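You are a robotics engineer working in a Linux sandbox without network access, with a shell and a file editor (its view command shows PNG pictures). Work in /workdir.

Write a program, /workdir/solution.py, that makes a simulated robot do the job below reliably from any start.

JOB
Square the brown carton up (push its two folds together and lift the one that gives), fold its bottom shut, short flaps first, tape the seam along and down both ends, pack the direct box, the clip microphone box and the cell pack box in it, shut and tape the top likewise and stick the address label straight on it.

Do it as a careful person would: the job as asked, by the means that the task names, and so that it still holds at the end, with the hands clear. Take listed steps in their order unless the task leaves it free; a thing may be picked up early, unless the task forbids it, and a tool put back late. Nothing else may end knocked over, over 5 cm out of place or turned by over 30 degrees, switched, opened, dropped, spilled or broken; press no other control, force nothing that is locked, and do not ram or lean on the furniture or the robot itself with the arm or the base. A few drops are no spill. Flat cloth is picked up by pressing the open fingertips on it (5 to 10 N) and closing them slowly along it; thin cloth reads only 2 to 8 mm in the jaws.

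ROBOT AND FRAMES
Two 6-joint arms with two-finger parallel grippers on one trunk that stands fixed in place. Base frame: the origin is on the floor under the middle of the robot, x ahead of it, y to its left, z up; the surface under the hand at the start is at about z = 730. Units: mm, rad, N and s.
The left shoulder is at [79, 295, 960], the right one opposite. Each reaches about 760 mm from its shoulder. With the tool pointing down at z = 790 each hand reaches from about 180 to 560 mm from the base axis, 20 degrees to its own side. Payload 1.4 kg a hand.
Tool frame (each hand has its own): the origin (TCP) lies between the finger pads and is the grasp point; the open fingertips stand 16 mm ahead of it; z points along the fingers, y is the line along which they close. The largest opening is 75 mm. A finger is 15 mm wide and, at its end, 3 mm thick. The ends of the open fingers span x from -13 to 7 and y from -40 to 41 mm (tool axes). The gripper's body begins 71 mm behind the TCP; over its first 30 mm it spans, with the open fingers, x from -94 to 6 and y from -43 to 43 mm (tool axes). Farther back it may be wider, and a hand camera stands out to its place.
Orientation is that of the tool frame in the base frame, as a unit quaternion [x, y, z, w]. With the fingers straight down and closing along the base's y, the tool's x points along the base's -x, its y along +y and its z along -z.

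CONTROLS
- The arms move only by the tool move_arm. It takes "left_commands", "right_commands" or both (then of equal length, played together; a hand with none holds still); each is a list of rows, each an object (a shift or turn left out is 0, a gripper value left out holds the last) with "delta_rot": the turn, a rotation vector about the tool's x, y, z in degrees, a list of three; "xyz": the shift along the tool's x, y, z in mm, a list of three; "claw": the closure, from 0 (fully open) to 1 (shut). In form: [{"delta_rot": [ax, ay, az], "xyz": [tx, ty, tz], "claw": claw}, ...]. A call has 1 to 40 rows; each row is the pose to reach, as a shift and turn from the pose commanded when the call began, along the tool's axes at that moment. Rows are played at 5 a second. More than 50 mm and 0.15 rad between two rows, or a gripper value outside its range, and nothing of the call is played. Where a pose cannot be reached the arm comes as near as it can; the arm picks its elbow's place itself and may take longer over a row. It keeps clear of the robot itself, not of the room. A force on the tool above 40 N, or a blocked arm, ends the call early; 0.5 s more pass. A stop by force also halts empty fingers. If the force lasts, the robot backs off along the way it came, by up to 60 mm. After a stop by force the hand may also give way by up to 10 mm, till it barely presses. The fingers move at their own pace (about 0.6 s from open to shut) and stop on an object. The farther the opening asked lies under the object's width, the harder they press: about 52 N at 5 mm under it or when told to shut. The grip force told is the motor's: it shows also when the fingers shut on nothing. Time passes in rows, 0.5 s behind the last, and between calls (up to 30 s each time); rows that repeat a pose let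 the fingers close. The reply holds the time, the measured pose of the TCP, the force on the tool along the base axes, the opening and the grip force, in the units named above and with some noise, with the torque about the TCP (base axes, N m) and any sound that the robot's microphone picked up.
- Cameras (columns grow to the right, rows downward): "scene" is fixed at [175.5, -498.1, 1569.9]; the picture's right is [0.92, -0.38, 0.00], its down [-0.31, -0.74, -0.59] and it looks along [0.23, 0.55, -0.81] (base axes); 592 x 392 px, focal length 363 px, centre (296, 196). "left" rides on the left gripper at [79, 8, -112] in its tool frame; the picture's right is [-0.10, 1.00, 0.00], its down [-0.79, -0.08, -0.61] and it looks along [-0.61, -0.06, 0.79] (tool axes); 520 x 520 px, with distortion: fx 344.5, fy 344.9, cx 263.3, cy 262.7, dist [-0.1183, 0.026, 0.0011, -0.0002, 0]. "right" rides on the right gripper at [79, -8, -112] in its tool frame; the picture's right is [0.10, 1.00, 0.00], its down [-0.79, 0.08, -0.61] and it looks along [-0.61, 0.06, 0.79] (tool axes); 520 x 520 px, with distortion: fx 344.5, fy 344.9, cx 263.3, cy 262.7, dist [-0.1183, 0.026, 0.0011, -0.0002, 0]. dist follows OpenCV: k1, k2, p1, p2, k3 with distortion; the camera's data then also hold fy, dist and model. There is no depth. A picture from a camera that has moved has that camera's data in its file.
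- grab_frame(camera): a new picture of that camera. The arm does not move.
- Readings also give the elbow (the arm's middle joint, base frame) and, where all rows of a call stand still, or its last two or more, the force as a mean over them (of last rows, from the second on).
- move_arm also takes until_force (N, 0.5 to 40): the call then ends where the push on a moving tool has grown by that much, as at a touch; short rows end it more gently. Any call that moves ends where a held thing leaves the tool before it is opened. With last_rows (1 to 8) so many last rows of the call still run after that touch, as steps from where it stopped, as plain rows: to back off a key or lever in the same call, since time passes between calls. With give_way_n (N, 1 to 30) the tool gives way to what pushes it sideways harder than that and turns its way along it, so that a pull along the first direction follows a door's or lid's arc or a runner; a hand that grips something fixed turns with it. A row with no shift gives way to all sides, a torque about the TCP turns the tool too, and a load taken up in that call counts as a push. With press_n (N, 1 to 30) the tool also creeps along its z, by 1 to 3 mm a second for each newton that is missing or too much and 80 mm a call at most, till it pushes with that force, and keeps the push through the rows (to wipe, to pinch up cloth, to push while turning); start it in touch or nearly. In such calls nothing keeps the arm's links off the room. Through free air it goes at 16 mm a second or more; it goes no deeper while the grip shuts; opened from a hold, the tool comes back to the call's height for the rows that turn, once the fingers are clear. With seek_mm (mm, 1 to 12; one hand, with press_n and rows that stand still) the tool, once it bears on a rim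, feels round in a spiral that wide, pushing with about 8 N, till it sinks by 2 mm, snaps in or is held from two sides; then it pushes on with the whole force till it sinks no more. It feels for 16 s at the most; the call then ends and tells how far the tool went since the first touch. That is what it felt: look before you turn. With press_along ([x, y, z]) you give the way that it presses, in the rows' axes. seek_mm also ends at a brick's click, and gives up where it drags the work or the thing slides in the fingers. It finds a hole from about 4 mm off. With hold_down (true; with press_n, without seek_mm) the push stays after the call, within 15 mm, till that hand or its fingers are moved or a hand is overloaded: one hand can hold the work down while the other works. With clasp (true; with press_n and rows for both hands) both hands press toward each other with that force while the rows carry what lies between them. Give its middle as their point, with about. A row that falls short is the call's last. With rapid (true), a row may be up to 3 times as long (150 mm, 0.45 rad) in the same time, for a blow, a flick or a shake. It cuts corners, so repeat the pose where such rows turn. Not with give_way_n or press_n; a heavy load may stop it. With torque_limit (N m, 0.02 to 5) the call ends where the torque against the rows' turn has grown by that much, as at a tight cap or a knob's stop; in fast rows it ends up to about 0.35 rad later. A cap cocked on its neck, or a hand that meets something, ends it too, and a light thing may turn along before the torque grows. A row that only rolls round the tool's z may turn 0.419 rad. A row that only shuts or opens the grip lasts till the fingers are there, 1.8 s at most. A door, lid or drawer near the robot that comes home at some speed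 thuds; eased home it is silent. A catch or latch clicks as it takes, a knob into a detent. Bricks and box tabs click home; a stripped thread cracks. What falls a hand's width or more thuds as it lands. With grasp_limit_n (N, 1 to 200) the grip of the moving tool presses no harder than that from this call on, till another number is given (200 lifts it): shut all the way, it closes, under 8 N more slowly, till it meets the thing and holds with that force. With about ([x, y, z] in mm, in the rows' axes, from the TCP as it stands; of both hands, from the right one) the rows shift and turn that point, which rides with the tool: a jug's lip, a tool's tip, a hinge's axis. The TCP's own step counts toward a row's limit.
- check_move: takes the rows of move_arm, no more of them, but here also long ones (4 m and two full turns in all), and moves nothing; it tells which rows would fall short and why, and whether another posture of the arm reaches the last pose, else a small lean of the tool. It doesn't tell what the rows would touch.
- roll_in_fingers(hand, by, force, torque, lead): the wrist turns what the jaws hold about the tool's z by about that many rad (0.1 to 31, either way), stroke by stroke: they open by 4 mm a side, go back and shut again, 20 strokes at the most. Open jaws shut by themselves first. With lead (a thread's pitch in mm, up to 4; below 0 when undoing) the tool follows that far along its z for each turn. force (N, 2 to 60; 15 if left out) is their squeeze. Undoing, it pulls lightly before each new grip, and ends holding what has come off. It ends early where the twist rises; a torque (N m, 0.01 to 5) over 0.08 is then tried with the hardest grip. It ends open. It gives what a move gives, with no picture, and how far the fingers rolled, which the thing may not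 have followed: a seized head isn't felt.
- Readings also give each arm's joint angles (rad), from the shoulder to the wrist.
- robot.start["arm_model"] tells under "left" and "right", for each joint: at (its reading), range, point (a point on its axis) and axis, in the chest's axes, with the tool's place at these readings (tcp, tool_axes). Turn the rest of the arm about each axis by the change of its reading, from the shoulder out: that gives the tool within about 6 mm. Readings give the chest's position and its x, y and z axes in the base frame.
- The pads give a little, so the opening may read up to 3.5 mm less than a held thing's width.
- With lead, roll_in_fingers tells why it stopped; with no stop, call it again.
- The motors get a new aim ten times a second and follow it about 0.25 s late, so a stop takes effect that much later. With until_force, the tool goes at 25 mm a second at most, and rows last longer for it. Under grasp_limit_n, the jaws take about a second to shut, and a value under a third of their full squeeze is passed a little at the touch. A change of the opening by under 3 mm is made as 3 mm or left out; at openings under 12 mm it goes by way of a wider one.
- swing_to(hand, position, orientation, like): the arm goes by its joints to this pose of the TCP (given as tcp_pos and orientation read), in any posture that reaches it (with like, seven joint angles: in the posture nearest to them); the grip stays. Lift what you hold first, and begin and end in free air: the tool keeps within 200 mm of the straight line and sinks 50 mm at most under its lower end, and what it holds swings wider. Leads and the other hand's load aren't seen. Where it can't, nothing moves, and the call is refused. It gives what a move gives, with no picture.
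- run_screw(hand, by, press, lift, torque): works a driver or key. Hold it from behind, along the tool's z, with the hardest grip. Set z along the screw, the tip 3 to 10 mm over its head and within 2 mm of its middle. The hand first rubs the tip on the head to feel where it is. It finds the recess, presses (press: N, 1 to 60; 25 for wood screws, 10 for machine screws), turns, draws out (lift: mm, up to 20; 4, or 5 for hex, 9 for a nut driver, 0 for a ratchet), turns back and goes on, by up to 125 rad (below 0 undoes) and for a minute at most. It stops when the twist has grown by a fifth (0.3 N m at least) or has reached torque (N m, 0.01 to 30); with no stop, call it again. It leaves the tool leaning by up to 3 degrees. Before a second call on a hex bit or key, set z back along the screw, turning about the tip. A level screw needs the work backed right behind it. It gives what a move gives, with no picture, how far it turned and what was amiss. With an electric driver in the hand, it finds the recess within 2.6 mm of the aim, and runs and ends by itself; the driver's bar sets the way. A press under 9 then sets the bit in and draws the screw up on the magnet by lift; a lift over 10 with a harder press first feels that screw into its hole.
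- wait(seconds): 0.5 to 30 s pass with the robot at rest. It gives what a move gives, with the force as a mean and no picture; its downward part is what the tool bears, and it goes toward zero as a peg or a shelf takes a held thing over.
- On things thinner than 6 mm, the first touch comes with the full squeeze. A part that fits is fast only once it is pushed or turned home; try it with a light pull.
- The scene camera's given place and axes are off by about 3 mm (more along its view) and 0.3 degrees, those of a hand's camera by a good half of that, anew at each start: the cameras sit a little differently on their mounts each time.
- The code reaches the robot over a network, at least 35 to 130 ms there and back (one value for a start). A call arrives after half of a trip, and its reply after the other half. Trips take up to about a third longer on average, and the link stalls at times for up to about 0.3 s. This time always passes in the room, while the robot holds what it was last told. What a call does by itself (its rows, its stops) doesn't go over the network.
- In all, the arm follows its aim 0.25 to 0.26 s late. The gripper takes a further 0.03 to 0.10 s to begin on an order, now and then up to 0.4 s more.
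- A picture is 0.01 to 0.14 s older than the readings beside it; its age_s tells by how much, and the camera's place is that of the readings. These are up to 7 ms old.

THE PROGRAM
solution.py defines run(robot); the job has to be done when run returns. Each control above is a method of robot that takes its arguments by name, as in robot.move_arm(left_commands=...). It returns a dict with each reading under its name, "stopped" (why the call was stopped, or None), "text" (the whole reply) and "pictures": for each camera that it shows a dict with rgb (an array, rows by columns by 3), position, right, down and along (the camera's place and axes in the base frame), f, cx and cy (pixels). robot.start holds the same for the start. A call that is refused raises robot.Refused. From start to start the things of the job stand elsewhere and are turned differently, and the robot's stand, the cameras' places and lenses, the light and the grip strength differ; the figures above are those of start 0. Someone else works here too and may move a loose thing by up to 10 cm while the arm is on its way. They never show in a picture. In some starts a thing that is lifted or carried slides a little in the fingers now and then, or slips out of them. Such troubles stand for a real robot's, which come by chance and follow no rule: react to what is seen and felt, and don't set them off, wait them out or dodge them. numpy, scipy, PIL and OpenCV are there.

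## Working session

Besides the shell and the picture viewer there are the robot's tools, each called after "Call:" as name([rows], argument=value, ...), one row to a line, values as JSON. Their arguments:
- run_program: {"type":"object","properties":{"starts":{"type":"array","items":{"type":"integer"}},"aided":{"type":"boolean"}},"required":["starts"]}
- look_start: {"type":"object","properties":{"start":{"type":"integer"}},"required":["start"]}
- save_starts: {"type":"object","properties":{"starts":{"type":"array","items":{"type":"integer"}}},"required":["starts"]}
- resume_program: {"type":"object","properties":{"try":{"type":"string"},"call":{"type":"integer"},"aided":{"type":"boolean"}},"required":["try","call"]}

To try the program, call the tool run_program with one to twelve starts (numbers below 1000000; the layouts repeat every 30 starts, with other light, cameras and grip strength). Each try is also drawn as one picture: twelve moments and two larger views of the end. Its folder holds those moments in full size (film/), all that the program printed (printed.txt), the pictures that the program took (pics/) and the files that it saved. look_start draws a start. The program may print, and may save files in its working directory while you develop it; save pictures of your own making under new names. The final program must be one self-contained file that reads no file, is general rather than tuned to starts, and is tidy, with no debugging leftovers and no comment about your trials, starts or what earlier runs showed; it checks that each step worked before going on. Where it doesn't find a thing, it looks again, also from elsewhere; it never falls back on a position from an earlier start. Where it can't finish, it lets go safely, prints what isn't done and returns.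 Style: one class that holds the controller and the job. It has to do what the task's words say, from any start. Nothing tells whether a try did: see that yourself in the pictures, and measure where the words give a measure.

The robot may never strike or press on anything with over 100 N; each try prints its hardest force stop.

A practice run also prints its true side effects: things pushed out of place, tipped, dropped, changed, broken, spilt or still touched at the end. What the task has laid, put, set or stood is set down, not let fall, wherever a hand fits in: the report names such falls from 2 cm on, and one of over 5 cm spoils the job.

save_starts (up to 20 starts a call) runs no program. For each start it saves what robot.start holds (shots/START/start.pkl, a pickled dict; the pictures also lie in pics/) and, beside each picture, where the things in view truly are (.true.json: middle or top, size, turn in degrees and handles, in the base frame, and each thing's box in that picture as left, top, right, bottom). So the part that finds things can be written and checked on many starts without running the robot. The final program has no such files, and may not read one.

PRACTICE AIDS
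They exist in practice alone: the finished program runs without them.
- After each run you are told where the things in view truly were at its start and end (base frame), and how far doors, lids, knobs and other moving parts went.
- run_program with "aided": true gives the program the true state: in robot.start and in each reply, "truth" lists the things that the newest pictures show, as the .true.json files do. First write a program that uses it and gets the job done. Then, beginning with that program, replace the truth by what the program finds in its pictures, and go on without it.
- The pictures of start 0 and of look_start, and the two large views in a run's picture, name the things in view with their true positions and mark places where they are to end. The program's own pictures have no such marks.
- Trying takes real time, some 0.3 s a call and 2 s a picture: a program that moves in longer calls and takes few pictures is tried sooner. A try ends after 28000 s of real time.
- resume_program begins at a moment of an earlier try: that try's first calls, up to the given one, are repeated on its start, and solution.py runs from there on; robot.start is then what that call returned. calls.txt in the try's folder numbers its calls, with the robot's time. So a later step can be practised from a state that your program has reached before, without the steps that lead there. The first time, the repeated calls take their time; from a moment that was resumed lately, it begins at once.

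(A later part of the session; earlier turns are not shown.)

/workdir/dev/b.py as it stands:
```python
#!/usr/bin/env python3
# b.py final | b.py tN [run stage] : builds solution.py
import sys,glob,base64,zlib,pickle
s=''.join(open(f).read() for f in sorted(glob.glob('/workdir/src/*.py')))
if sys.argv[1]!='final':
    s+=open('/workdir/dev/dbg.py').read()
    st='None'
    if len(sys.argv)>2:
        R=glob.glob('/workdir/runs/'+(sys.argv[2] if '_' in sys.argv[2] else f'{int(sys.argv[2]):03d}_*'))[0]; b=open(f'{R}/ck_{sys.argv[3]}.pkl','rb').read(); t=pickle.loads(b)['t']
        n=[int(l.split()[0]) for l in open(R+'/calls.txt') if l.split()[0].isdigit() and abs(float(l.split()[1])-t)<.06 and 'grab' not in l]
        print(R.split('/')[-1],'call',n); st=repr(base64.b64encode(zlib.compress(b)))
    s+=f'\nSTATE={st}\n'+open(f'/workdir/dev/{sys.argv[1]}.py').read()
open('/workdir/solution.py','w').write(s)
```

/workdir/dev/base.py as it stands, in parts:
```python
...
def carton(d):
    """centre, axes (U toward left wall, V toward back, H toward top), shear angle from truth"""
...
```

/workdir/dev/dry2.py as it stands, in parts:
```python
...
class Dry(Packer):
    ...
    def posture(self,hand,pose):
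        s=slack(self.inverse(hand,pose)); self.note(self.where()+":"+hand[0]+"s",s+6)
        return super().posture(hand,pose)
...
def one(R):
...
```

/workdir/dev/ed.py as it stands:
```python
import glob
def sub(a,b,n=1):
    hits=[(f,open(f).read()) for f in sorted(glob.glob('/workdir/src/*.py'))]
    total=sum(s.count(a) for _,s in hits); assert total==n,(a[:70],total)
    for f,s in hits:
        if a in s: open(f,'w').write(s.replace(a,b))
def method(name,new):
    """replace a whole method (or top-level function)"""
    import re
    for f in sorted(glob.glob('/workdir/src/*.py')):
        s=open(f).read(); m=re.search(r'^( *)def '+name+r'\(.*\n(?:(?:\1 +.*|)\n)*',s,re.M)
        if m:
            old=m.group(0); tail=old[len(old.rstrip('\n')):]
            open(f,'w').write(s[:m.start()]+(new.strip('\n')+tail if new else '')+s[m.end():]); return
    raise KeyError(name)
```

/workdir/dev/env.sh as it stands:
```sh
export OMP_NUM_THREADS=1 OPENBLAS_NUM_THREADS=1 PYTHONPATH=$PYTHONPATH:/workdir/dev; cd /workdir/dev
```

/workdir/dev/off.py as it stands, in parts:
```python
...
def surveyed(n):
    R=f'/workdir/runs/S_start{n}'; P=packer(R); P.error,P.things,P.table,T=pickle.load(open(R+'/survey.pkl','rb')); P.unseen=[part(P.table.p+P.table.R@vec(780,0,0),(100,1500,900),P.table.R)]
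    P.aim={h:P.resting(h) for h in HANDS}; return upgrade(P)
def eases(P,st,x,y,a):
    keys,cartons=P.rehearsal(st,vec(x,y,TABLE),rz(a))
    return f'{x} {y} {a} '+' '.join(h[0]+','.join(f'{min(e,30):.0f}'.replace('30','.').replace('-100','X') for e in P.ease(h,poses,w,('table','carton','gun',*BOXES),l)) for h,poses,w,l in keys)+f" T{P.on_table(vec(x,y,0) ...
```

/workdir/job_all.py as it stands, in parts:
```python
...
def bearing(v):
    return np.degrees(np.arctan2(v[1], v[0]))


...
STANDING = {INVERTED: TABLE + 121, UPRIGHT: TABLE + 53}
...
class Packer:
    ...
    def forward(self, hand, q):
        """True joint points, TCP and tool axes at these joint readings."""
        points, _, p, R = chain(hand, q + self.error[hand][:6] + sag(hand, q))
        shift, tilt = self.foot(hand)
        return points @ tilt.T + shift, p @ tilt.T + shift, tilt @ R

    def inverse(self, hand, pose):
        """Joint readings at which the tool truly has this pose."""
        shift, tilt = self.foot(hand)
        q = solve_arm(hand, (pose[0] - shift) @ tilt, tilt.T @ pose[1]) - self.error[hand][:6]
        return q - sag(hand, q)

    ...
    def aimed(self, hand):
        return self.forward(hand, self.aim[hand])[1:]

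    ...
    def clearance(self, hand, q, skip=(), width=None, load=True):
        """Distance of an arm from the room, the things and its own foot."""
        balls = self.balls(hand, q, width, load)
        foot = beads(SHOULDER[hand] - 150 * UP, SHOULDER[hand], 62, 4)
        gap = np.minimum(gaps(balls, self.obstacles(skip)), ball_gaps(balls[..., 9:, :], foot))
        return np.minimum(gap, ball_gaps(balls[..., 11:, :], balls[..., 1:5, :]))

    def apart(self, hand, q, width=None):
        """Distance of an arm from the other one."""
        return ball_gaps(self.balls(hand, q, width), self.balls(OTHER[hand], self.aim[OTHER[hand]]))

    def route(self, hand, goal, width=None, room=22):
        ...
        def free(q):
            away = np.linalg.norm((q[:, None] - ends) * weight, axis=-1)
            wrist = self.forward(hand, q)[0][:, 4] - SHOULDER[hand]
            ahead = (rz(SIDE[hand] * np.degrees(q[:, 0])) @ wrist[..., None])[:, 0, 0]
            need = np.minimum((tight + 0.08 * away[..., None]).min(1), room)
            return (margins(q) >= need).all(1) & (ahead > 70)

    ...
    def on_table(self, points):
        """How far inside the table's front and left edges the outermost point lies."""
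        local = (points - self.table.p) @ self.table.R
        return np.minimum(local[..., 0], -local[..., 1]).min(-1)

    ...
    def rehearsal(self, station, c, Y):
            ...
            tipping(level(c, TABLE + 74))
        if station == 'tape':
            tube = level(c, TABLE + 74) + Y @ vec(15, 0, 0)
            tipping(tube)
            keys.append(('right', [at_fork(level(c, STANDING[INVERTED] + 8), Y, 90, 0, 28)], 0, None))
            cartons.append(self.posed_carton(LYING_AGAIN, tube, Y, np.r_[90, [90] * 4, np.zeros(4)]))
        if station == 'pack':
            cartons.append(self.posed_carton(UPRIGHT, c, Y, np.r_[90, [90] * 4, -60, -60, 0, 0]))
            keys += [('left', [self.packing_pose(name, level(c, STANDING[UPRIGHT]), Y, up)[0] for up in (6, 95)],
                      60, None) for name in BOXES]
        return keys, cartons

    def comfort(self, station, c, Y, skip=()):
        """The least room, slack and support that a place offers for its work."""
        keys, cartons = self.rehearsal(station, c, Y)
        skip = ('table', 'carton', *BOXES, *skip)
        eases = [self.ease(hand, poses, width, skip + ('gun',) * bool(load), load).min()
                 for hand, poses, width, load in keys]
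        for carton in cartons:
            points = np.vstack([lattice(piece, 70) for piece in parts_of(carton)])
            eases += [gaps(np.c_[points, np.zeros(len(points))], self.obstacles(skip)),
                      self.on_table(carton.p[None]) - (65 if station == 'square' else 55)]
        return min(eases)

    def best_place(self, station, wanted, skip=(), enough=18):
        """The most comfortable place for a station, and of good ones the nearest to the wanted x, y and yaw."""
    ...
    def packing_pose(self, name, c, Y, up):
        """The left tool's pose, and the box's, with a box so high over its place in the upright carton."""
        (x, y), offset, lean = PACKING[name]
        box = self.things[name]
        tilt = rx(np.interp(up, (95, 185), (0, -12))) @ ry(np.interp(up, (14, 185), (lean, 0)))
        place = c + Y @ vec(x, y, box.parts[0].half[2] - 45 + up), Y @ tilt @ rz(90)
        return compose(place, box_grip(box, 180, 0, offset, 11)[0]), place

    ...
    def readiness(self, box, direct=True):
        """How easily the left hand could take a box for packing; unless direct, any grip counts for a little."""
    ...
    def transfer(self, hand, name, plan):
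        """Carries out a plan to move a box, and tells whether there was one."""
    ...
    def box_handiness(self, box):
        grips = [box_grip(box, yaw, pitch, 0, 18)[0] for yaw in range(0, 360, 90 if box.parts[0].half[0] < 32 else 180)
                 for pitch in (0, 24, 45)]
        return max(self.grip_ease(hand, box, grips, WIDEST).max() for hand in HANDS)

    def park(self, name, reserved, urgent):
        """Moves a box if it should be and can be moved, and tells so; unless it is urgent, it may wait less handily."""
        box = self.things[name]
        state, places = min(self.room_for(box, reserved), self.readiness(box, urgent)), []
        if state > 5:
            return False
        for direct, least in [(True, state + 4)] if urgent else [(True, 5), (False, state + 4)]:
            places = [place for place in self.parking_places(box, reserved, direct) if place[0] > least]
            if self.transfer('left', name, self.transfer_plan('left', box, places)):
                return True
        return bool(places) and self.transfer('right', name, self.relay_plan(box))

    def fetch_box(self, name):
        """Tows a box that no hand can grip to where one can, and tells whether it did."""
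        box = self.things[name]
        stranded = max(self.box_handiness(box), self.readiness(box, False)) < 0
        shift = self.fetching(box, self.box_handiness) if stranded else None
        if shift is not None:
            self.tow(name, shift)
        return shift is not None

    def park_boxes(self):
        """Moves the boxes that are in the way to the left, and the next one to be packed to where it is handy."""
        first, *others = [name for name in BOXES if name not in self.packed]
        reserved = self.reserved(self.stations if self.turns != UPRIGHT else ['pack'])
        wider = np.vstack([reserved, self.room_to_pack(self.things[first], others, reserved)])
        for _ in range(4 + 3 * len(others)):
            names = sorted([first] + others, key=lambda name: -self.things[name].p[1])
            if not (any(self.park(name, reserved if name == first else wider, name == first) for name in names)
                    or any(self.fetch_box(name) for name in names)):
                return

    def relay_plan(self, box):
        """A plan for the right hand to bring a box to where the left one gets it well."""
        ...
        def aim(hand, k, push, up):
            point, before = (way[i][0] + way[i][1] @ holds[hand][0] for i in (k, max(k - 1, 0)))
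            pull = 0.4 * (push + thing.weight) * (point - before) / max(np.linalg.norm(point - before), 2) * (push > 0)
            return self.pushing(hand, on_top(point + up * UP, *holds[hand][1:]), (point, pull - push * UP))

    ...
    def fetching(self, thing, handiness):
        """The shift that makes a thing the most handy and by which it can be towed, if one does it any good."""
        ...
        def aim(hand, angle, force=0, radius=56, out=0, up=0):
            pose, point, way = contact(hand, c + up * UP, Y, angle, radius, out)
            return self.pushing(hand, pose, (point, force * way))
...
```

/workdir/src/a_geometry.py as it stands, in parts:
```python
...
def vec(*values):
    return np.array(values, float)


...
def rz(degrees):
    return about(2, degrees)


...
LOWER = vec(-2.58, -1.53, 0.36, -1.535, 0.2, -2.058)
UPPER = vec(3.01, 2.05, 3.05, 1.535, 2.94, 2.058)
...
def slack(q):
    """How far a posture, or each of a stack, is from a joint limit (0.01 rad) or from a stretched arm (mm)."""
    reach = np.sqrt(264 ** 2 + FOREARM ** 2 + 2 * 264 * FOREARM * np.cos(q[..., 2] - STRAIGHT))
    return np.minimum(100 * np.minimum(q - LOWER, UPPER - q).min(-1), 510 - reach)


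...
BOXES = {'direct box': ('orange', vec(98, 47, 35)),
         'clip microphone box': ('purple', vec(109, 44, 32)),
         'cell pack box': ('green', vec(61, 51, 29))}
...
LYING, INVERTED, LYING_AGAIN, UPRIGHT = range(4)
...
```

```bash
. /workdir/dev/env.sh; python3 - <<'E'
from off import *
P=surveyed(22)
for x,y,a in [(450,69,0),(440,69,0),(430,69,0),(440,110,0),(440,150,0),(440,110,-10),(440,110,10),(440,30,0),(440,110,-20),(425,110,0)]:
    print(eases(P,'pack',x,y,a))
c,Y=vec(450,69,STANDING[UPRIGHT]),rz(0)
for n in BOXES:
    for up in (6,14,35,95,140,185):
        p,R=P.packing_pose(n,c,Y,up)[0]; q=P.inverse('left',(p,R)); print(n,up,p.round(),np.degrees(q).round(),slack(q).round())
print(np.degrees(LOWER),np.degrees(UPPER))
E
grep -n "def slack" -A14 ../src/a_geometry.py; grep -n "LEANS" -A3 ../src/a_geometry.py
```

```text
450 69 0 l.,.,.,22,. r.,.,.,.,. l.,. r.,. l.,11 l.,8 l.,27 T60
440 69 0 l.,.,.,22,. r.,.,.,.,. l.,. r.,. l.,15 l.,15 l.,. T50
430 69 0 l.,.,.,21,. r.,.,.,.,. l.,. r.,. l.,19 l.,19 l.,. T40
440 110 0 l21,.,.,5,. r.,.,.,.,. l.,. r.,. l.,23 l.,25 l.,. T50
440 150 0 l5,.,.,-9,. r.,.,.,.,24 l.,. r.,. l.,29 l.,. l.,. T51
440 110 -10 l-4,.,.,-17,. r.,.,.,.,. l.,. r.,. l.,25 l.,29 l.,. T50
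440 110 10 l.,.,.,.,. r.,.,.,.,24 l26,. r.,. l.,22 l.,22 l.,. T50
440 30 0 l.,.,.,.,. r.,.,.,.,. l.,. r.,. l28,3 l25,-10 l.,22 T50
440 110 -20 l-34,14,24,-60,24 r.,.,.,.,. l29,28 r17,. l.,26 l.,. l.,. T50
425 110 0 l20,.,.,4,. r.,.,.,.,. l.,. r.,. l.,27 l.,. l.,. T35
direct box 6 [443.  90. 784.] [ 32.  58.  63.  65.  88. -59.] 40.0
direct box 14 [443.  90. 792.] [ 32.  57.  62.  66.  88. -59.] 37.0
direct box 35 [443.  90. 813.] [ 32.  56.  60.  70.  88. -59.] 31.0
direct box 95 [443.  90. 873.] [ 32.  53.  51.  82.  88. -59.] 11.0
direct box 140 [443.  92. 915.] [ 30.  49.  49.  85.  83. -61.] 4.0
direct box 185 [443.  94. 958.] [ 27.  47.  43.  91.  78. -63.] -6.0
clip microphone box 6 [465.  70. 781.] [ 34.  59.  63.  58.  93. -57.] 40.0
clip microphone box 14 [465.  70. 789.] [ 34.  58.  62.  59.  93. -57.] 39.0
clip microphone box 35 [465.  70. 810.] [ 34.  57.  58.  65.  92. -57.] 32.0
clip microphone box 95 [466.  70. 870.] [ 33.  59.  40.  83.  91. -58.] 8.0
clip microphone box 140 [467.  71. 911.] [ 31.  60.  29.  92.  84. -60.] -7.0
clip microphone box 185 [468.  73. 952.] [ 28.  63.   9. 104.  78. -62.] -28.0
cell pack box 6 [463. 118. 778.] [ 29.  52.  77.  49.  93. -62.] 68.0
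cell pack box 14 [463. 118. 786.] [ 29.  51.  77.  50.  93. -62.] 65.0
cell pack box 35 [463. 118. 807.] [ 29.  50.  74.  56.  92. -62.] 56.0
cell pack box 95 [464. 118. 867.] [ 28.  49.  60.  72.  91. -63.] 27.0
cell pack box 140 [465. 121. 913.] [ 26.  48.  51.  82.  84. -65.] 10.0
cell pack box 185 [466. 123. 959.] [ 23.  51.  34.  96.  77. -67.] -15.0
[-147.8  -87.7   20.6  -87.9   11.5 -117.9] [172.5 117.5 174.8  87.9 168.4 117.9]
182:def slack(q):
183-    """How far a posture, or each of a stack, is from a joint limit (0.01 rad) or from a stretched arm (mm)."""
184-    reach = np.sqrt(264 ** 2 + FOREARM ** 2 + 2 * 264 * FOREARM * np.cos(q[..., 2] - STRAIGHT))
185-    return np.minimum(100 * np.minimum(q - LOWER, UPPER - q).min(-1), 510 - reach)
186-
187-
188-def hand_balls(hand, width):
189-    """Balls that cover the fingers, the gripper and its camera, in the tool frame."""
190-    balls = [beads((x, -24, -88), (x, 24, -88), 24, 2) for x in (-72, -44, -16)]
191-    balls += [beads((-44, 0, -118), WRIST, 42, 3), beads((15, 0, -112), (50, 0, -112), 14, 2),
192-              [[79, 8 * SIDE[hand], -112, 22]]]
193-    for side, (along, count) in itertools.product((-1, 1), ((0, 2), (.12, 2), (.27, 3), (.5, 3), (.8, 3))):
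194-        radius = max(3, 1.5 + 17 * along)
195-        y, z = side * (width / 2 + 1.5 + 17 * along), 13 - 81 * along
196-        balls.append(beads((6 - radius, y, z), (radius - 10 - 85 * along, y, z), radius, count))
128:LEANS = [(turn(np.radians(angle) * unit(vec(*axis))), angle) for angle in (1, 2, 3.5, 5, 7, 9, 12)
129-         for axis in itertools.product((-1, 0, 1), repeat=3) if any(axis)]
130-# Spread of what the readings miss: joint zeros, tilt and shift of the arm's foot, turn and shift of its camera.
131-ARM_SPREAD = np.r_[0.01, 0.01, 0.015, 0.05, 0.03, 0.03, 0.004, 0.01, 0.001, 14, 4, 4, [0.002] * 3, 1.2, 1.2, 2]
```

```bash
. /workdir/dev/env.sh; python3 - <<'E'
from ed import *
sub("""        stranded = max(self.box_handiness(box), self.readiness(box, False)) < 0
        shift = self.fetching(box, self.box_handiness) if stranded else None
""","""        shift = self.fetching(box, self.box_handiness) if self.box_handiness(box) < 0 else None
""")
sub("def park(self, name, reserved, urgent):","def park(self, name, reserved, urgent, towed):")
sub("""        return bool(places) and self.transfer('right', name, self.relay_plan(box))
""","""        if places and towed:
            return self.fetch_box(name)
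        return bool(places) and self.transfer('right', name, self.relay_plan(box))
""")
sub("""            if not (any(self.park(name, reserved if name == first else wider, name == first) for name in names)
                    or any(self.fetch_box(name) for name in names)):
""","""            if not any(self.park(name, reserved if name == first else wider, name == first, towed)
                       for towed in (False, True) for name in names):
""")
sub("up)[0] for up in (6, 95)],","up)[0] for up in (6, 95, 140)],")
E
cat > /tmp/d43.py <<'E'
from dry2 import *
import dry2
old=Dry.travel
def travel(self,hand,goal,width=None,hold=1):
    try: return old(self,hand,goal,width,hold)
    except RuntimeError:
        q=self.posture(hand,goal) if isinstance(goal,tuple) else goal
        print('from',self.aimed(hand)[0].round(),'to',self.forward(hand,q)[1].round(),'clear',self.clearance(hand,np.array([self.aim[hand],q])), 'apart',self.apart(hand,np.array([self.aim[hand],q])), slack(q))
        print(np.degrees(self.aim[hand]),np.degrees(q))
        for n,t in self.things.items(): print(n,t.p.round(),round(bearing(t.R[:,0])),t.holder)
        pickle.dump((vars(self).copy() | {'robot':None},q),open('/tmp/f.pkl','wb'))
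        raise
Dry.travel=travel
print(one('/workdir/runs/S_start43'))
E
python3 /tmp/d43.py -v; python3 dry2.py S_start22 -v
```

```text
from [645. 260. 790.] to [436. 256. 788.] clear [34.5 11.1] apart [500.  457.4] 91.8482111438919
[ 3.2 65.2 47.3 38.2 89.3  4.1] [  8.8  24.1 122.1  10.2 102.7  37.6]
carton [432.  45. 783.] 90 None
gun [ 480. -590.  759.] 30 None
clip microphone box [560. 230. 746.] 120 None
cell pack box [653. 260. 779.] 0 left
direct box [388.  42. 756.] 90 None
feeder [754. -45. 768.] -90 None
leaflet [ 857. -337.  863.] 0 None
43 20s t(422,-110,-1) p(432,45,0) s(474,-160,-2) rgu lcl lce ldi d(474,-160,-2)fork rgu fork slide ldi lcl lce  FAIL the left arm finds no free way ['pack', 'park_boxes', '<genexpr>', 'park', 'transfer', 'set_down', 'travel', 'travel']
22 18s t(440,-110,3) p(450,105,0) s(480,-154,2) drgu[-20.  35.]rgu rdi ldi rcl lcl rce lce d(523,-269,-11)d(480,-154,2)fork rgu fork slide ldi lcl lcl take:ls-41 drag:ls-13 tip_by_flap:rs3 fold_long_flaps:ls-19 pack_box:ls6 FAIL the left hand cannot reach [609. 198. 827.] ['pack', 'pack_box', 'take', 'take', 'approach', 'gather', 'travel', 'posture', 'posture']
```

```bash
. /workdir/dev/env.sh; python3 - <<'E'
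from ed import *
sub("up)[0] for up in (6, 95, 140)],","up)[0] for up in (6, 95)],")
sub("""                      self.on_table(carton.p[None]) - (65 if station == 'square' else 55)]
        return min(eases)""","""                      self.on_table(carton.p[None]) - (65 if station == 'square' else 55)]
        if station == 'pack':
            eases.append(self.on_table(c[None] + vec(0, 235, 0)))
        return min(eases)""")
sub("""            need = np.minimum((tight + 0.08 * away[..., None]).min(1), room)
""","""            need = np.minimum((tight + away[..., None] * (0.08, 0.08, 0)).min(1), room)
""")
E
python3 dry2.py S_start22 -v;python3 dry2.py S_start43 -v; python3 dry2.py S_start12 -v
```

```text
The label is 0 degrees off the line of the seam.
22 25s t(440,-110,3) p(450,45,-10) s(480,-154,2) drgu[-20.  35.]rgu rdi ldi rcl lcl rce lce d(523,-269,-11)d(480,-154,2)fork rgu fork slide ldi lcl lce lcl lce lce slide rgu rgu drgu[ 25. -17.]drag:ls-13 tip_by_flap:rs3 fold_long_flaps:ls-19 pack_box:ls-28
The label is 0 degrees off the line of the seam.
43 18s t(422,-110,-1) p(426,21,0) s(474,-160,-2) rgu lcl lce ldi d(474,-160,-2)fork rgu fork slide ldi lcl lce lce slide rgu rgu 
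The label is 0 degrees off the line of the seam.
12 38s t(428,-110,3) p(387,51,2) s(398,-226,-12) rgu ldi lcl rce lce d(398,-226,-12)fork rgu fork slide ldi lcl lce slide rgu rgu square:lcfee1 lay_tape:rcfee8
```

```bash
cd /workdir; python3 dev/b.py t5; cat dev/t5.py; cat dev/tr.sh; cat dev/dbg.py
```

```text
TROUBLES = 5
def run(robot):
    d = main(robot)
    try: d.work()
    except SystemExit: pass
    d.log('end', f'cpu{time.process_time():.0f}', {k: fmt(np.r_[v[0][:2], bearing(v[1][:, 0])]) for k, v in d.stations.items()})
    t = d.truth.get('address label'); print(t and {k: t.get(k) for k in ('centre', 'yaw', 'tilt', 'foot_top_z')})
#!/bin/bash
# tr.sh [run] : troubles and ends of the last run call
N=${1:-$(ls /workdir/runs | grep -v S_ | tail -1 | cut -c1-3)}
for R in /workdir/runs/${N}_*; do echo "#### ${R##*/}"; grep -n "TROUBLE\|EXTRA\|The label is\|Not done\|The carton is\|INJECT" $R/log.txt | sed "s/a move was stopped: //; s/; the commanded pose is now the measured one//; s/(the readings are from after the stop)//; s/'f', //g; s/'//g; s/, approached as far as the arm can//" | cut -c1-${W:-230}; grep -A30 Traceback $R/printed.txt | tail -5; done


# ================================================================ dev only
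import os, sys, pickle, base64, zlib, time, traceback
np.set_printoptions(suppress=True, linewidth=200, precision=1)
if os.path.exists('.link'): sys.stdout = open('log.txt', 'w', buffering=1)
KNOWN = {'stops so far', 'stopped', 'text', 't', 'truth', 'pictures', 'chest position', 'chest axes', 'heard'} | {h + k for h in HANDS for k in ('_tcp_pos', '_orientation', '_contact_force', '_wrist_torque', '_width', '_gripper_force', '_joint angles', '_elbow')}
class Dbg(Packer):
    npic = 0; truth = {}; fresh = {}
    def mount(self, hand): return None if STATE else super().mount(hand)
    def log(self, *a): print(f"[{self.reply['t']:.0f}]", *a)
    def call(self, control, **a):
        r = super().call(control, **a)
        ex = {k: v for k, v in r.items() if k not in KNOWN and 'joints allow' not in k and 'mean force' not in k}
        if r.get('stopped'): self.log('STOP', str(r['stopped'])[:150], [f.name for f in traceback.extract_stack()[-7:-2]])
        elif ex: self.log('EXTRA', str(ex)[:200], [f.name for f in traceback.extract_stack()[-7:-2]])
        return r
    def picture(self, camera):
        r = self.robot.grab_frame(camera=camera); self.npic += 1
        self.fresh = {t['name']: t for t in r.get('truth', [])}; self.truth = {**self.truth, **self.fresh}
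        self.seen = {**(self.seen if getattr(self, 'seen_t', 0) == self.reply['t'] else {}), **self.fresh}; self.seen_t = self.reply['t']
        shot = r['pictures'][camera]
        rec = dict(camera=camera, shot={**shot, 'rgb': cv2.imencode('.png', shot['rgb'])[1]}, reply={k: v for k, v in self.reply.items() if k not in ('pictures', 'truth', 'text')}, truth=self.fresh, error=copy.deepcopy(self.error), things=copy.deepcopy(self.things), where=[f.name for f in traceback.extract_stack()[-6:-1]])
        pickle.dump(rec, open(f'v{self.npic:03d}.pkl', 'wb'))
        v = self.view_of(camera, shot); v.n = self.npic
        return v
    def carton_truth(self, T):
        a = 90
        for n, f in (('left wall', lambda v: v), ('right wall', lambda v: v), ('back wall', lambda v: 180 - v)):
            if 'brown carton ' + n in T: a = f(T['brown carton ' + n]['now'])
        e = vec(-cos(a), sin(a), 0); O = {'front': vec(0, -2, 0), 'back': vec(0, 2, 0), 'left': 2 * np.cross(e, UP), 'right': -2 * np.cross(e, UP)}
        M = []; Q = []; s = f'a{a:.0f}'
        for w, m in {'left': vec(100, 0, 0), 'right': vec(-100, 0, 0), 'front': -70 * e, 'back': 70 * e}.items():
            t = T.get('brown carton' if w == 'front' else f'brown carton {w} wall')
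            if t: M.append(m + O[w]); Q.append(t['centre'])
            for end, sg in (('top', 1), ('bottom', -1)):
                t = T.get(f'brown carton {w} {end} flap')
                if t: M.append(m + O[w] + vec(0, 0, sg * (51 if w in ('front', 'back') else 47))); Q.append(t['pivot'])
        for end in ('bottom', 'top'): s += ' ' + end[0] + '/'.join(f"{T[k]['now']:.0f}" if k in T else '?' for k in [f'brown carton {w} {end} flap' for w in ('left', 'right', 'front', 'back')])
        M = np.array(M); Q = np.array(Q, float)
        if len(M) < 3: return None, None, s
        R = Rotation.align_vectors(Q - Q.mean(0), M - M.mean(0))[0].as_matrix(); return Q.mean(0) - R @ M.mean(0), R, s
    def versus(self, thing):
        T = self.seen; o = f'{fmt(thing.p)}'
        if thing.name == 'carton':
            p, R, s = self.carton_truth(T); o += f" y{bearing(thing.R[:, 0]) - 90:.0f} s{thing.shape[0]:.0f}"
            if p is not None: o += f" e{fmt(thing.p - p)}{fmt(np.degrees(turn_between(np.eye(3), thing.R @ R.T)))} {s}"
        elif NAMES.get(thing.name, thing.name) in T:
            t = T[NAMES.get(thing.name, thing.name)]; o += f" e{fmt(thing.p - t['centre'])}"
            if not thing.holder: o += f" {wrap(bearing(thing.R[:, 0]) - t['yaw'], 180):.0f} tilt{t.get('tilt')}"
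        return o
    def place(self, thing, views, *a, **k):
        old = thing.p; r = super().place(thing, views, *a, **k)
        if VERBOSE or (not r and len(views) > 1) or (r and thing.name == 'carton') or np.linalg.norm(thing.p - old) > 5:
            self.log(' see', thing.name[:6], ','.join(f'{v.camera[0]}{v.n}' for v in views), 'ok' if r else 'NO', f'm{thing.match:.2f} d{thing.doubt:.1f}', self.versus(thing))
        return r
    def check_grip(self, hand):
        t = self.load(hand); old = t.grip; super().check_grip(hand)
        p, R = compose(t.grip, invert(old)); self.log(' grip', t.name[:6], f'v{self.npic} m{t.match:.2f} d{t.doubt:.1f} by{fmt(t.grip[0] - old[0])} {np.degrees(np.linalg.norm(turn_between(np.eye(3), R))):.0f}deg', self.versus(t))
    def roll(self, *stages):
        for st in stages:
            n = len(self.sounds); super().roll(st)
            if not ROLL: continue
            (c, Y), g = self.frame(), self.things['gun']; T = {t['name']: t for t in self.reply.get('truth', [])}; o = ''
            p, R, s = self.carton_truth(T); t = T.get('blue tape gun')
            if t and p is not None:
                a = unit(np.array(t['centre']) - t['handles'][0]); b = g.R @ unit(vec(93.5, 17.8, 0))
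                r = t['centre'] + turn(np.cross(b, a)) @ g.R @ ROLLER; Yt = rz(bearing(R[:, 0]) - 90)
                o = f'true{fmt((r - p) @ Yt - 54 * UP)} C{fmt(p)}y{bearing(Yt[:, 0]):.0f} {s[s.find(" ") + 1:]}'
            self.log('  roll', st[:2], fmt((g.p + g.R @ ROLLER - c) @ Y - 54 * UP), o, ''.join(self.sounds[n:])[:30])
    def in_carton(self, name):
        r = super().in_carton(name); self.log(' in_carton', name, r, self.versus(self.things[name])); return r
    def lagging(self, *a):
        r = super().lagging(*a); self.log(f' lag {r:.1f}'); return r
    def checkpoint(self, name):
        s = {k: v for k, v in vars(self).items() if k not in ('robot', 'reply', 'truth', 'fresh', 'seen')}
        pickle.dump(dict(t=self.reply['t'], state=s), open(f'ck_{name}.pkl', 'wb'))
    def attempt(self, name, step):
        names = [n for n, _ in self.steps()] + ['put the tape gun back']
        if name in names:
            k = names.index(name)
            if k < self.first: return True
            if k >= LAST: raise SystemExit
            self.first = k; self.checkpoint(k); self.log('==', k, name, f'cpu{time.process_time():.0f}')
        def run():
            try: step()
            except RuntimeError as e:
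                self.log('TROUBLE', e, [f.name for f in traceback.extract_tb(e.__traceback__)[1:]]); self.troubles += 1
                self.picture('scene')
                if self.troubles > TROUBLES: raise SystemExit
                raise
        return super().attempt(name, run)
    first = 0; troubles = 0; seen = {}
NAMES = {'gun': 'blue tape gun', 'feeder': 'label feeder', 'label': 'address label'}
VERBOSE = False; ROLL = False; LAST = 99; TROUBLES = 0
def fmt(v): return '(' + ' '.join(f'{x:.0f}'.replace('-0', '0') if abs(x) < .5 else f'{x:.0f}' for x in v) + ')'
def traced(name):
    def f(self, *a, **k):
        if name in 'tape tip_by_flap tip_by_clasp pack_box fold_short_flaps fold_long_flaps'.split(): self.checkpoint(f"t{self.reply['t']:.0f}")
        self.log(name, *[x if isinstance(x, str) else fmt(x[0]) for x in a if isinstance(x, str) or (isinstance(x, tuple) and len(x) == 2 and name != 'take')])
        return getattr(Packer, name)(self, *a, **k)
    setattr(Dbg, name, f)
for n in 'drag pick_label lay_label take set_down raise_fold tip_by_flap tip_by_clasp slide fold_short_flaps fold_long_flaps bend_flaps_out tape pack_box lay_tape recover views_around'.split(): traced(n)
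def main(robot):
    d = Dbg(robot)
    if STATE: vars(d).update(pickle.loads(zlib.decompress(base64.b64decode(STATE)))['state']); d.troubles = 0; [vars(t).setdefault(k, v) for n, t in d.things.items() for k, v in vars(new_thing(n, t.colour, t.parts, t.p[2] - TABLE)).items()]
    else: pickle.dump(dict(robot.start), open('start.pkl', 'wb'))
    return d
```

Call:
run_program(starts=[61,47,51,52], aided=true)

```text
start 61: the program ran to its end; ended at 1164 s after 671 calls; force stops 0; side effects: none; picture: runs/085_start61/film.png
truly, at the start (base frame, mm): brown carton middle [422.0, -107.0, 732.0], turned 0.0 degrees; direct box middle [501.0, 58.0, 748.0], turned -10.0 degrees; brown carton inside top [422.0, -151.0, 803.0], turned 0.0 degrees; clip microphone box middle [306.0, 127.0, 746.0], turned -127.0 degrees; cell pack box middle [489.0, 185.0, 745.0], turned -161.0 degrees; address label middle [644.0, 152.0, 805.0], turned -113.0 degrees; brown carton left wall middle [392.0, -107.0, 738.0], turned to 2.0 degrees (shut 90.0, open 0.0); brown carton left bottom flap middle [392.0, -189.0, 738.0], turned to 0.0 degrees (shut 90.0, open 0.0); brown carton front bottom flap middle [423.0, -193.0, 732.0], turned to 0.0 degrees (shut 90.0, open 0.0); brown carton left top flap middle [392.0, -24.0, 738.0], turned to 0.0 degrees (shut 90.0, open 0.0); brown carton front top flap middle [422.0, -20.0, 732.0], turned to 0.0 degrees (shut 90.0, open 0.0); brown carton back wall middle [562.0, -106.0, 741.0], turned to 178.0 degrees (shut 90.0, open 0.0); brown carton back bottom flap middle [562.0, -193.0, 741.0], turned to 0.0 degrees (shut 90.0, open 0.0); brown carton back top flap middle [562.0, -20.0, 741.0], turned to 0.0 degrees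 (shut 90.0, open 0.0); blue tape gun middle [462.0, -462.0, 759.0], turned 31.0 degrees
truly, at the end (base frame, mm): brown carton middle [491.0, -135.0, 782.0], turned -96.0 degrees; address label middle [382.0, -128.0, 835.0], turned 175.0 degrees
truly, parts that move: brown carton left wall turns from 90 (shut) to 0 (open) degrees: 2 at the start, 2 to 135 on the way, 87.3 at the end; brown carton left bottom flap turns from 90 (shut) to 0 (open) degrees: 0 at the start, 0 to 147.5 on the way, 89.7 at the end; brown carton front bottom flap turns from 90 (shut) to 0 (open) degrees: 0 at the start, 0 to 90.3 on the way, 90 at the end; brown carton left top flap turns from 90 (shut) to 0 (open) degrees: 0 at the start, -73.6 to 145.2 on the way, 90 at the end; brown carton front top flap turns from 90 (shut) to 0 (open) degrees: 0 at the start, -1.4 to 90.4 on the way, 90.3 at the end; brown carton back wall turns from 90 (shut) to 0 (open) degrees: 178 at the start, 45 to 178 on the way, 92.7 at the end; brown carton back bottom flap turns from 90 (shut) to 0 (open) degrees: 0 at the start, -1.5 to 90.4 on the way, 90 at the end; brown carton back top flap turns from 90 (shut) to 0 (open) degrees: 0 at the start, 0 to 90.3 on the way, 89.9 at the end

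start 47: the program ran to its end; ended at 1237 s after 675 calls; force stops 1, the hardest at 52 N; side effects: none; picture: runs/085_start47/film.png
truly, at the start (base frame, mm): brown carton middle [397.0, -239.0, 732.0], turned -6.0 degrees; direct box middle [473.0, 82.0, 748.0], turned 82.0 degrees; brown carton inside top [392.0, -284.0, 803.0], turned -6.0 degrees; clip microphone box middle [375.0, 55.0, 746.0], turned 99.0 degrees; cell pack box middle [451.0, -54.0, 745.0], turned -3.0 degrees; address label middle [571.0, 57.0, 805.0], turned -86.0 degrees; brown carton left wall middle [367.0, -236.0, 738.0], turned to 2.0 degrees (shut 90.0, open 0.0); brown carton left bottom flap middle [358.0, -318.0, 738.0], turned to 0.0 degrees (shut 90.0, open 0.0); brown carton front bottom flap middle [388.0, -325.0, 732.0], turned to 0.0 degrees (shut 90.0, open 0.0); brown carton left top flap middle [377.0, -154.0, 738.0], turned to 0.0 degrees (shut 90.0, open 0.0); brown carton front top flap middle [407.0, -153.0, 732.0], turned to 0.0 degrees (shut 90.0, open 0.0); brown carton back wall middle [536.0, -255.0, 741.0], turned to 178.0 degrees (shut 90.0, open 0.0); brown carton back bottom flap middle [527.0, -341.0, 741.0], turned to 0.0 degrees (shut 90.0, open 0.0); brown carton back top flap middle [546.0, -169.0, 741.0], turned to 0.0 degrees (shut 90.0, open 0.0); blue tape gun middle [494.0, -592.0, 759.0], turned 29.0 degrees
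truly, at the end (base frame, mm): brown carton middle [494.0, -109.0, 782.0], turned -93.0 degrees; address label middle [386.0, -104.0, 835.0], turned 178.0 degrees
truly, parts that move: brown carton left wall turns from 90 (shut) to 0 (open) degrees: 2 at the start, 2 to 135 on the way, 87.3 at the end; brown carton left bottom flap turns from 90 (shut) to 0 (open) degrees: 0 at the start, 0 to 147.7 on the way, 89.7 at the end; brown carton front bottom flap turns from 90 (shut) to 0 (open) degrees: 0 at the start, 0 to 90.3 on the way, 90 at the end; brown carton left top flap turns from 90 (shut) to 0 (open) degrees: 0 at the start, -71.5 to 146.2 on the way, 90 at the end; brown carton front top flap turns from 90 (shut) to 0 (open) degrees: 0 at the start, -1.4 to 90.4 on the way, 90.3 at the end; brown carton back wall turns from 90 (shut) to 0 (open) degrees: 178 at the start, 45 to 178 on the way, 92.7 at the end; brown carton back bottom flap turns from 90 (shut) to 0 (open) degrees: 0 at the start, -1.4 to 90.3 on the way, 90 at the end; brown carton back top flap turns from 90 (shut) to 0 (open) degrees: 0 at the start, 0 to 90.3 on the way, 90.1 at the end

start 51: the program ran to its end; ended at 1147 s after 660 calls; force stops 0; side effects: post gun is still touched; picture: runs/085_start51/film.png
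truly, at the start (base frame, mm): brown carton middle [502.0, -213.0, 732.0], turned -65.0 degrees; direct box middle [486.0, 46.0, 748.0], turned 158.0 degrees; brown carton inside top [462.0, -232.0, 803.0], turned -65.0 degrees; clip microphone box middle [503.0, 144.0, 746.0], turned 165.0 degrees; cell pack box middle [702.0, 64.0, 745.0], turned 6.0 degrees; address label middle [666.0, -70.0, 805.0], turned -93.0 degrees; brown carton left bottom flap middle [415.0, -220.0, 738.0], turned to 0.0 degrees (shut 90.0, open 0.0); brown carton front bottom flap middle [424.0, -249.0, 732.0], turned to 0.0 degrees (shut 90.0, open 0.0); brown carton left wall middle [489.0, -186.0, 738.0], turned to 2.0 degrees (shut 90.0, open 0.0); brown carton back bottom flap middle [482.0, -376.0, 741.0], turned to 0.0 degrees (shut 90.0, open 0.0); brown carton left top flap middle [564.0, -151.0, 738.0], turned to 0.0 degrees (shut 90.0, open 0.0); brown carton back wall middle [561.0, -340.0, 741.0], turned to 178.0 degrees (shut 90.0, open 0.0); brown carton front top flap middle [580.0, -177.0, 732.0], turned to 0.0 degrees (shut 90.0, open 0.0); brown carton back top flap middle [639.0, -304.0, 741.0], turned to 0.0 degrees (shut 90.0, open 0.0); label feeder middle [704.0, -72.0, 767.0], turned -93.0 degrees
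truly, at the end (base frame, mm): brown carton middle [495.0, -115.0, 782.0], turned -93.0 degrees; direct box middle [382.0, -120.0, 755.0], turned 91.0 degrees; brown carton inside top [423.0, -112.0, 738.0], turned -93.0 degrees; clip microphone box middle [441.0, -152.0, 753.0], turned 87.0 degrees; address label middle [666.0, -70.0, 805.0], turned -93.0 degrees; blue tape gun middle [511.0, -401.0, 885.0], turned 148.0 degrees; brown carton right top flap middle [418.0, -181.0, 830.0], turned to 88.9 degrees (shut 90.0, open 0.0); brown carton right bottom flap middle [418.0, -181.0, 735.0], turned to 89.7 degrees (shut 90.0, open 0.0); brown carton front top flap middle [466.0, -114.0, 854.0], turned to 53.2 degrees (shut 90.0, open 0.0); brown carton back top flap middle [380.0, -116.0, 854.0], turned to 53.2 degrees (shut 90.0, open 0.0); carton leaflet middle [930.0, -309.0, 863.0], turned -89.0 degrees; brown carton back wall middle [351.0, -115.0, 782.0], turned to 92.8 degrees (shut 90.0, open 0.0); label feeder middle [704.0, -72.0, 767.0], turned -93.0 degrees; brown carton left top flap middle [428.0, -49.0, 830.0], turned to 88.7 degrees (shut 90.0, open 0.0)
truly, parts that move: brown carton left bottom flap turns from 90 (shut) to 0 (open) degrees: 0 at the start, 0 to 147.9 on the way, 89.7 at the end; brown carton front bottom flap turns from 90 (shut) to 0 (open) degrees: 0 at the start, 0 to 90.3 on the way, 90 at the end; brown carton left wall turns from 90 (shut) to 0 (open) degrees: 2 at the start, 2 to 135 on the way, 87.2 at the end; brown carton back bottom flap turns from 90 (shut) to 0 (open) degrees: 0 at the start, -1.5 to 90.3 on the way, 90 at the end; brown carton left top flap turns from 90 (shut) to 0 (open) degrees: 0 at the start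, -73.8 to 145.9 on the way, 88.7 at the end; brown carton back wall turns from 90 (shut) to 0 (open) degrees: 178 at the start, 45 to 178 on the way, 92.8 at the end; brown carton front top flap turns from 90 (shut) to 0 (open) degrees: 0 at the start, -1.5 to 90.3 on the way, 53.2 at the end; brown carton back top flap turns from 90 (shut) to 0 (open) degrees: 0 at the start, 0 to 90.3 on the way, 53.2 at the end

start 52: the program ran to its end; ended at 1034 s after 626 calls; force stops 0; side effects: none; picture: runs/085_start52/film.png
truly, at the start (base frame, mm): direct box middle [651.0, 64.0, 748.0], turned 40.0 degrees; brown carton inside top [517.0, -229.0, 803.0], turned -106.0 degrees; clip microphone box middle [478.0, 1.0, 746.0], turned 48.0 degrees; cell pack box middle [713.0, -89.0, 745.0], turned -90.0 degrees; address label middle [770.0, 62.0, 805.0], turned -115.0 degrees; brown carton front bottom flap middle [477.0, -217.0, 732.0], turned to 0.0 degrees (shut 90.0, open 0.0); brown carton left bottom flap middle [489.0, -189.0, 738.0], turned to 0.0 degrees (shut 90.0, open 0.0); brown carton back bottom flap middle [439.0, -352.0, 741.0], turned to 0.0 degrees (shut 90.0, open 0.0); brown carton left wall middle [568.0, -212.0, 738.0], turned to 2.0 degrees (shut 90.0, open 0.0); brown carton back wall middle [522.0, -375.0, 741.0], turned to 178.0 degrees (shut 90.0, open 0.0); brown carton left top flap middle [647.0, -234.0, 738.0], turned to 0.0 degrees (shut 90.0, open 0.0); brown carton front top flap middle [643.0, -264.0, 732.0], turned to 0.0 degrees (shut 90.0, open 0.0); brown carton back top flap middle [605.0, -399.0, 741.0], turned to 0.0 degrees (shut 90.0, open 0.0)
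truly, at the end (base frame, mm): brown carton middle [381.0, -115.0, 847.0], turned -86.0 degrees; direct box middle [531.0, 259.0, 748.0], turned 0.0 degrees; brown carton inside top [451.0, -110.0, 894.0], turned -86.0 degrees; clip microphone box middle [645.0, 230.0, 746.0], turned 150.0 degrees; cell pack box middle [592.0, 169.0, 745.0], turned -30.0 degrees; address label middle [770.0, 62.0, 805.0], turned -115.0 degrees; blue tape gun middle [684.0, -455.0, 759.0], turned 153.0 degrees; brown carton right wall middle [459.0, -215.0, 850.0], turned to 87.3 degrees (shut 90.0, open 0.0); brown carton right bottom flap middle [457.0, -180.0, 896.0], turned to 89.9 degrees (shut 90.0, open 0.0); brown carton right top flap middle [461.0, -215.0, 767.0], turned to 0.8 degrees (shut 90.0, open 0.0); brown carton back bottom flap middle [487.0, -115.0, 901.0], turned to 90.3 degrees (shut 90.0, open 0.0); brown carton back wall middle [524.0, -112.0, 852.0], turned to 92.7 degrees (shut 90.0, open 0.0); brown carton front bottom flap middle [415.0, -113.0, 899.0], turned to 89.4 degrees (shut 90.0, open 0.0); carton leaflet middle [912.0, -277.0, 863.0], turned -100.0 degrees; brown carton left bottom flap middle [445.0, -48.0, 896.0], turned to 90.0 degrees (shut 90.0, open 0.0)
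truly, parts that move: brown carton front bottom flap turns from 90 (shut) to 0 (open) degrees: 0 at the start, 0 to 90.3 on the way, 89.4 at the end; brown carton left bottom flap turns from 90 (shut) to 0 (open) degrees: 0 at the start, 0 to 148.5 on the way, 90 at the end; brown carton back bottom flap turns from 90 (shut) to 0 (open) degrees: 0 at the start, -1.5 to 90.3 on the way, 90.3 at the end; brown carton left wall turns from 90 (shut) to 0 (open) degrees: 2 at the start, 2 to 135 on the way, 87.3 at the end; brown carton back wall turns from 90 (shut) to 0 (open) degrees: 178 at the start, 45 to 178 on the way, 92.7 at the end; brown carton left top flap turns from 90 (shut) to 0 (open) degrees: 0 at the start, -1.4 to 1.2 on the way, -1.1 at the end; brown carton front top flap turns from 90 (shut) to 0 (open) degrees: 0 at the start, -1.6 to 0.6 on the way, -1.5 at the end; brown carton back top flap turns from 90 (shut) to 0 (open) degrees: 0 at the start, -1.4 to 0.5 on the way, 0.1 at the end
```

```bash
cd /workdir; dev/tr.sh 085; tail -32 runs/085_start52/log.txt | cut -c1-200; echo; tail -28 runs/085_start51/log.txt | cut -c1-200
```

```text
#### 085_start47
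87:[725] TROUBLE the fingers have missed the clip microphone box [pack, pack_box, take]
111:[835] TROUBLE stopped in row 5 (left hand): the held thing left the tool [pack, pack_box, approach, gather, travel, follow, play]
157:[1142] TROUBLE stopped in row 1 (left hand): the force on the tool passed its limit at 52 N  [label, pick_label, grip, play]
167:The label is 2 degrees off the line of the seam.
169:The carton is packed, shut, taped and labelled.
#### 085_start51
91:[776] TROUBLE stopped in row 6 (left hand): the held thing left the tool [pack, park_boxes, <genexpr>, park, transfer, take, move, play]
105:[832] TROUBLE stopped in row 6 (left hand): the held thing left the tool [pack, park_boxes, <genexpr>, park, transfer, take, move, play]
147:[1067] TROUBLE stopped in row 12 (right hand): the held thing left the tool [shut, tape, travel, follow, play]
159:[1118] TROUBLE the right hand cannot reach [ 607. -436.  769.] [shut, tape, ready_gun, carry_gun, take, release, move, posture]
180:[1132] TROUBLE the right hand cannot reach [ 607. -436.  789.] [let_go, set_down, travel, posture]
205:[1147] TROUBLE the right hand cannot reach [ 607. -436.  789.] [finish, let_go, set_down, travel, posture]
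#### 085_start52
9:[156] TROUBLE the gun has slid in the fingers [prepare, ready_gun, carry_gun, take]
35:[289] TROUBLE stopped in row 7 (left hand): the held thing left the tool [prepare, park_boxes, <genexpr>, park, transfer, set_down, travel, follow, play]
57:[402] TROUBLE the fingers have missed the cell pack box [prepare, park_boxes, <genexpr>, park, transfer, take]
108:[785] EXTRA {left hand out of reach: row 27 (row 27: the arm would meet the other arm; short by 21.0 mm and 0.052 rad)} [tape, lay_tape, travel, follow]
109:[786] EXTRA {left hand out of reach: row 1 (row 1: the arm would meet the other arm; short by 37.0 mm and 0.105 rad)} [tape, lay_tape, travel, follow]
110:[786] EXTRA {left hand out of reach: row 1 (row 1: the arm would meet the other arm; short by 37.0 mm and 0.105 rad)} [tape, lay_tape, travel, follow]
111:[787] EXTRA {left hand out of reach: row 1 (row 1: the arm would meet the other arm; short by 37.0 mm and 0.105 rad)} [tape, lay_tape, travel, follow]
112:[787] TROUBLE the left arm finds no free way [shut_bottom, shut, tape, lay_tape, travel]
133:[921] EXTRA {left hand out of reach: row 27 (row 27: the arm would meet the other arm; short by 5.0 mm and 0.017 rad)} [tape, lay_tape, travel, follow]
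134:[926] EXTRA {left hand out of reach: row 4 (row 4: the arm would meet the other arm; short by 5.0 mm and 0.017 rad)} [tape, lay_tape, travel, follow]
135:[929] EXTRA {left hand out of reach: row 3 (row 3: the arm would meet the other arm; short by 14.0 mm and 0.052 rad)} [tape, lay_tape, travel, follow]
136:[933] EXTRA {left hand out of reach: row 3 (row 3: the arm would meet the other arm; short by 12.0 mm and 0.052 rad)} [tape, lay_tape, travel, follow]
137:[935] EXTRA {left hand out of reach: row 1 (row 1: the arm would meet the other arm; short by 12.0 mm and 0.052 rad)} [tape, lay_tape, travel, follow]
138:[938] EXTRA {left hand out of reach: row 7 (row 7: the arm would meet the other arm; short by 5.0 mm and 0.017 rad)} [tape, lay_tape, move]
140:[938] EXTRA {right hand out of reach: row 1 (row 1: the arm would meet the other arm; short by 6.0 mm and 0.087 rad)} [lay_tape, roll, roll, move]
141:[939] EXTRA {right hand out of reach: row 1 (row 1: the arm would meet the other arm; short by 7.0 mm and 0.0 rad)} [lay_tape, roll, roll, move]
142:[964] TROUBLE the right hand has not come to its aim [shut_bottom, shut, tape, lay_tape, roll, roll, move]
160:[1034] TROUBLE stopped in row 12 (right hand): the held thing left the tool [shut_bottom, shut, tape, travel, follow, play]
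#### 085_start61
29:[268] TROUBLE the carton has slipped from the fingers [square, raise_fold, check_resistance]
137:The label is 1 degrees off the line of the seam.
143:The carton is packed, shut, taped and labelled.
[874]  grip gun v179 m0.68 d4.6 by(0 0 0) 0deg (456 -278 1001) e(-9 1 2)
[887]  grip gun v180 m0.94 d4.4 by(0 0 0) 0deg (455 -215 1073) e(-8 1 1)
[921] EXTRA {'left hand out of reach, approached as far as the arm can': 'row 27 (row 27: the arm would meet the other arm; short by 5.0 mm and 0.017 rad)'} ['tape', 'f', 'lay_tape', 'travel', 'follow
[926] EXTRA {'left hand out of reach, approached as far as the arm can': 'row 4 (row 4: the arm would meet the other arm; short by 5.0 mm and 0.017 rad)'} ['tape', 'f', 'lay_tape', 'travel', 'follow']
[929] EXTRA {'left hand out of reach, approached as far as the arm can': 'row 3 (row 3: the arm would meet the other arm; short by 14.0 mm and 0.052 rad)'} ['tape', 'f', 'lay_tape', 'travel', 'follow'
[933] EXTRA {'left hand out of reach, approached as far as the arm can': 'row 3 (row 3: the arm would meet the other arm; short by 12.0 mm and 0.052 rad)'} ['tape', 'f', 'lay_tape', 'travel', 'follow'
[935] EXTRA {'left hand out of reach, approached as far as the arm can': 'row 1 (row 1: the arm would meet the other arm; short by 12.0 mm and 0.052 rad)'} ['tape', 'f', 'lay_tape', 'travel', 'follow'
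[938] EXTRA {'left hand out of reach, approached as far as the arm can': 'row 7 (row 7: the arm would meet the other arm; short by 5.0 mm and 0.017 rad)'} ['f', 'tape', 'f', 'lay_tape', 'move']
[938]  grip gun v181 m0.94 d3.9 by(0 0 0) 0deg (432 112 974) e(-10 2 1)
[938] EXTRA {'right hand out of reach, approached as far as the arm can': 'row 1 (row 1: the arm would meet the other arm; short by 6.0 mm and 0.087 rad)'} ['f', 'lay_tape', 'roll', 'roll', 'move']
[939] EXTRA {'right hand out of reach, approached as far as the arm can': 'row 1 (row 1: the arm would meet the other arm; short by 7.0 mm and 0.0 rad)'} ['f', 'lay_tape', 'roll', 'roll', 'move']
[964] TROUBLE the right hand has not come to its aim ['shut_bottom', 'shut', 'f', 'tape', 'f', 'lay_tape', 'roll', 'roll', 'move']
Trying to shut and tape the bottom: the right hand has not come to its aim.
[964] recover
[967] set_down right (511 -601 759)
[976]  grip gun v183 m0.97 d4.1 by(0 0 0) 0deg (508 -603 789) e(-5 3 2)
[986]  see carton s186 ok m0.97 d1.4 (450 -128 851) y4 s88
[986]  see carton s187 ok m0.95 d1.4 (450 -128 851) y4 s88
[986]  see clip m s187 ok m0.84 d5.5 (639 230 744) e(-6 0 -2) 0 tilt0
[986]  see carton s188 ok m0.96 d1.4 (450 -128 851) y3 s88
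[986] slide (440 -110 730)
[996]  see carton s189,l190,r191 ok m0.84 d1.2 (448 -127 851) y3 s89 e(-9 2 2)(0 2 0) a87 b90/90/89/90 t-1/2/-1/?
[1005]  see carton s192,l193,r194 ok m0.88 d1.1 (445 -113 851) y6 s87 e(-8 1 2)(0 2 2) a87 b90/90/89/90 t-1/1/-2/?
[1005]  see carton s195,l196,r197 ok m0.87 d1.2 (444 -112 851) y6 s86 e(-9 2 2)(0 2 2) a87 b90/90/89/90 t-1/1/-2/?
[1005] tape
[1011] views_around
[1017] take right gun
[1029]  grip gun v203 m0.94 d3.3 by(0 0 0) 0deg (510 -605 789) e(-5 2 2)
[1032] STOP stopped in row 12 (right hand): the held thing left the tool; the commanded pose is now the measured one ['shut', 'f', 'tape', 'travel', 'follow']
[1034] TROUBLE a move was stopped: stopped in row 12 (right hand): the held thing left the tool; the commanded pose is now the measured one ['shut_bottom', 'shut', 'f', 'tape', 'travel', 'follow', 'pl
[1034] end cpu62 {'tape': '(440 -110 3)', 'pack': '(450 57 -6)', 'square': '(480 -160 2)'}
{'centre': [770.0, 62.0, 805.0], 'yaw': -115.0, 'tilt': 0, 'foot_top_z': [804.0, 806.0]}

[1132] TROUBLE the right hand cannot reach [ 607. -436.  789.] ['let_go', 'f', 'set_down', 'travel', 'posture']
Trying to let go: the right hand cannot reach [ 607. -436.  789.].
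[1132] recover
[1136] set_down right (560 -428 759)
Trying to let go: the right hand cannot reach [ 607. -436.  789.].
[1136] recover
[1137] set_down right (560 -428 759)
Trying to let go: the right hand cannot reach [ 607. -436.  789.].
[1137] recover
[1139] set_down right (560 -428 759)
Trying to let go: the right hand cannot reach [ 607. -436.  789.].
[1139] recover
[1140] set_down right (560 -428 759)
Trying to let go: the right hand cannot reach [ 607. -436.  789.].
[1140] recover
[1142] set_down right (560 -428 759)
Trying to let go: the right hand cannot reach [ 607. -436.  789.].
[1142] recover
[1144] set_down right (560 -428 759)
Trying to let go: the right hand cannot reach [ 607. -436.  789.].
[1144] recover
[1145] set_down right (560 -428 759)
Trying to let go: the right hand cannot reach [ 607. -436.  789.].
[1145] == 8 put the tape gun back cpu67
[1147] set_down right (560 -428 759)
[1147] TROUBLE the right hand cannot reach [ 607. -436.  789.] ['finish', 'let_go', 'f', 'set_down', 'travel', 'posture']
[1147] end cpu67 {'tape': '(423 -116 -1)', 'pack': '(426 45 0)', 'square': '(446 -154 -4)'}
{'centre': [666.0, -70.0, 805.0], 'yaw': -93.0, 'tilt': 0, 'foot_top_z': [804.0, 806.0]}
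```

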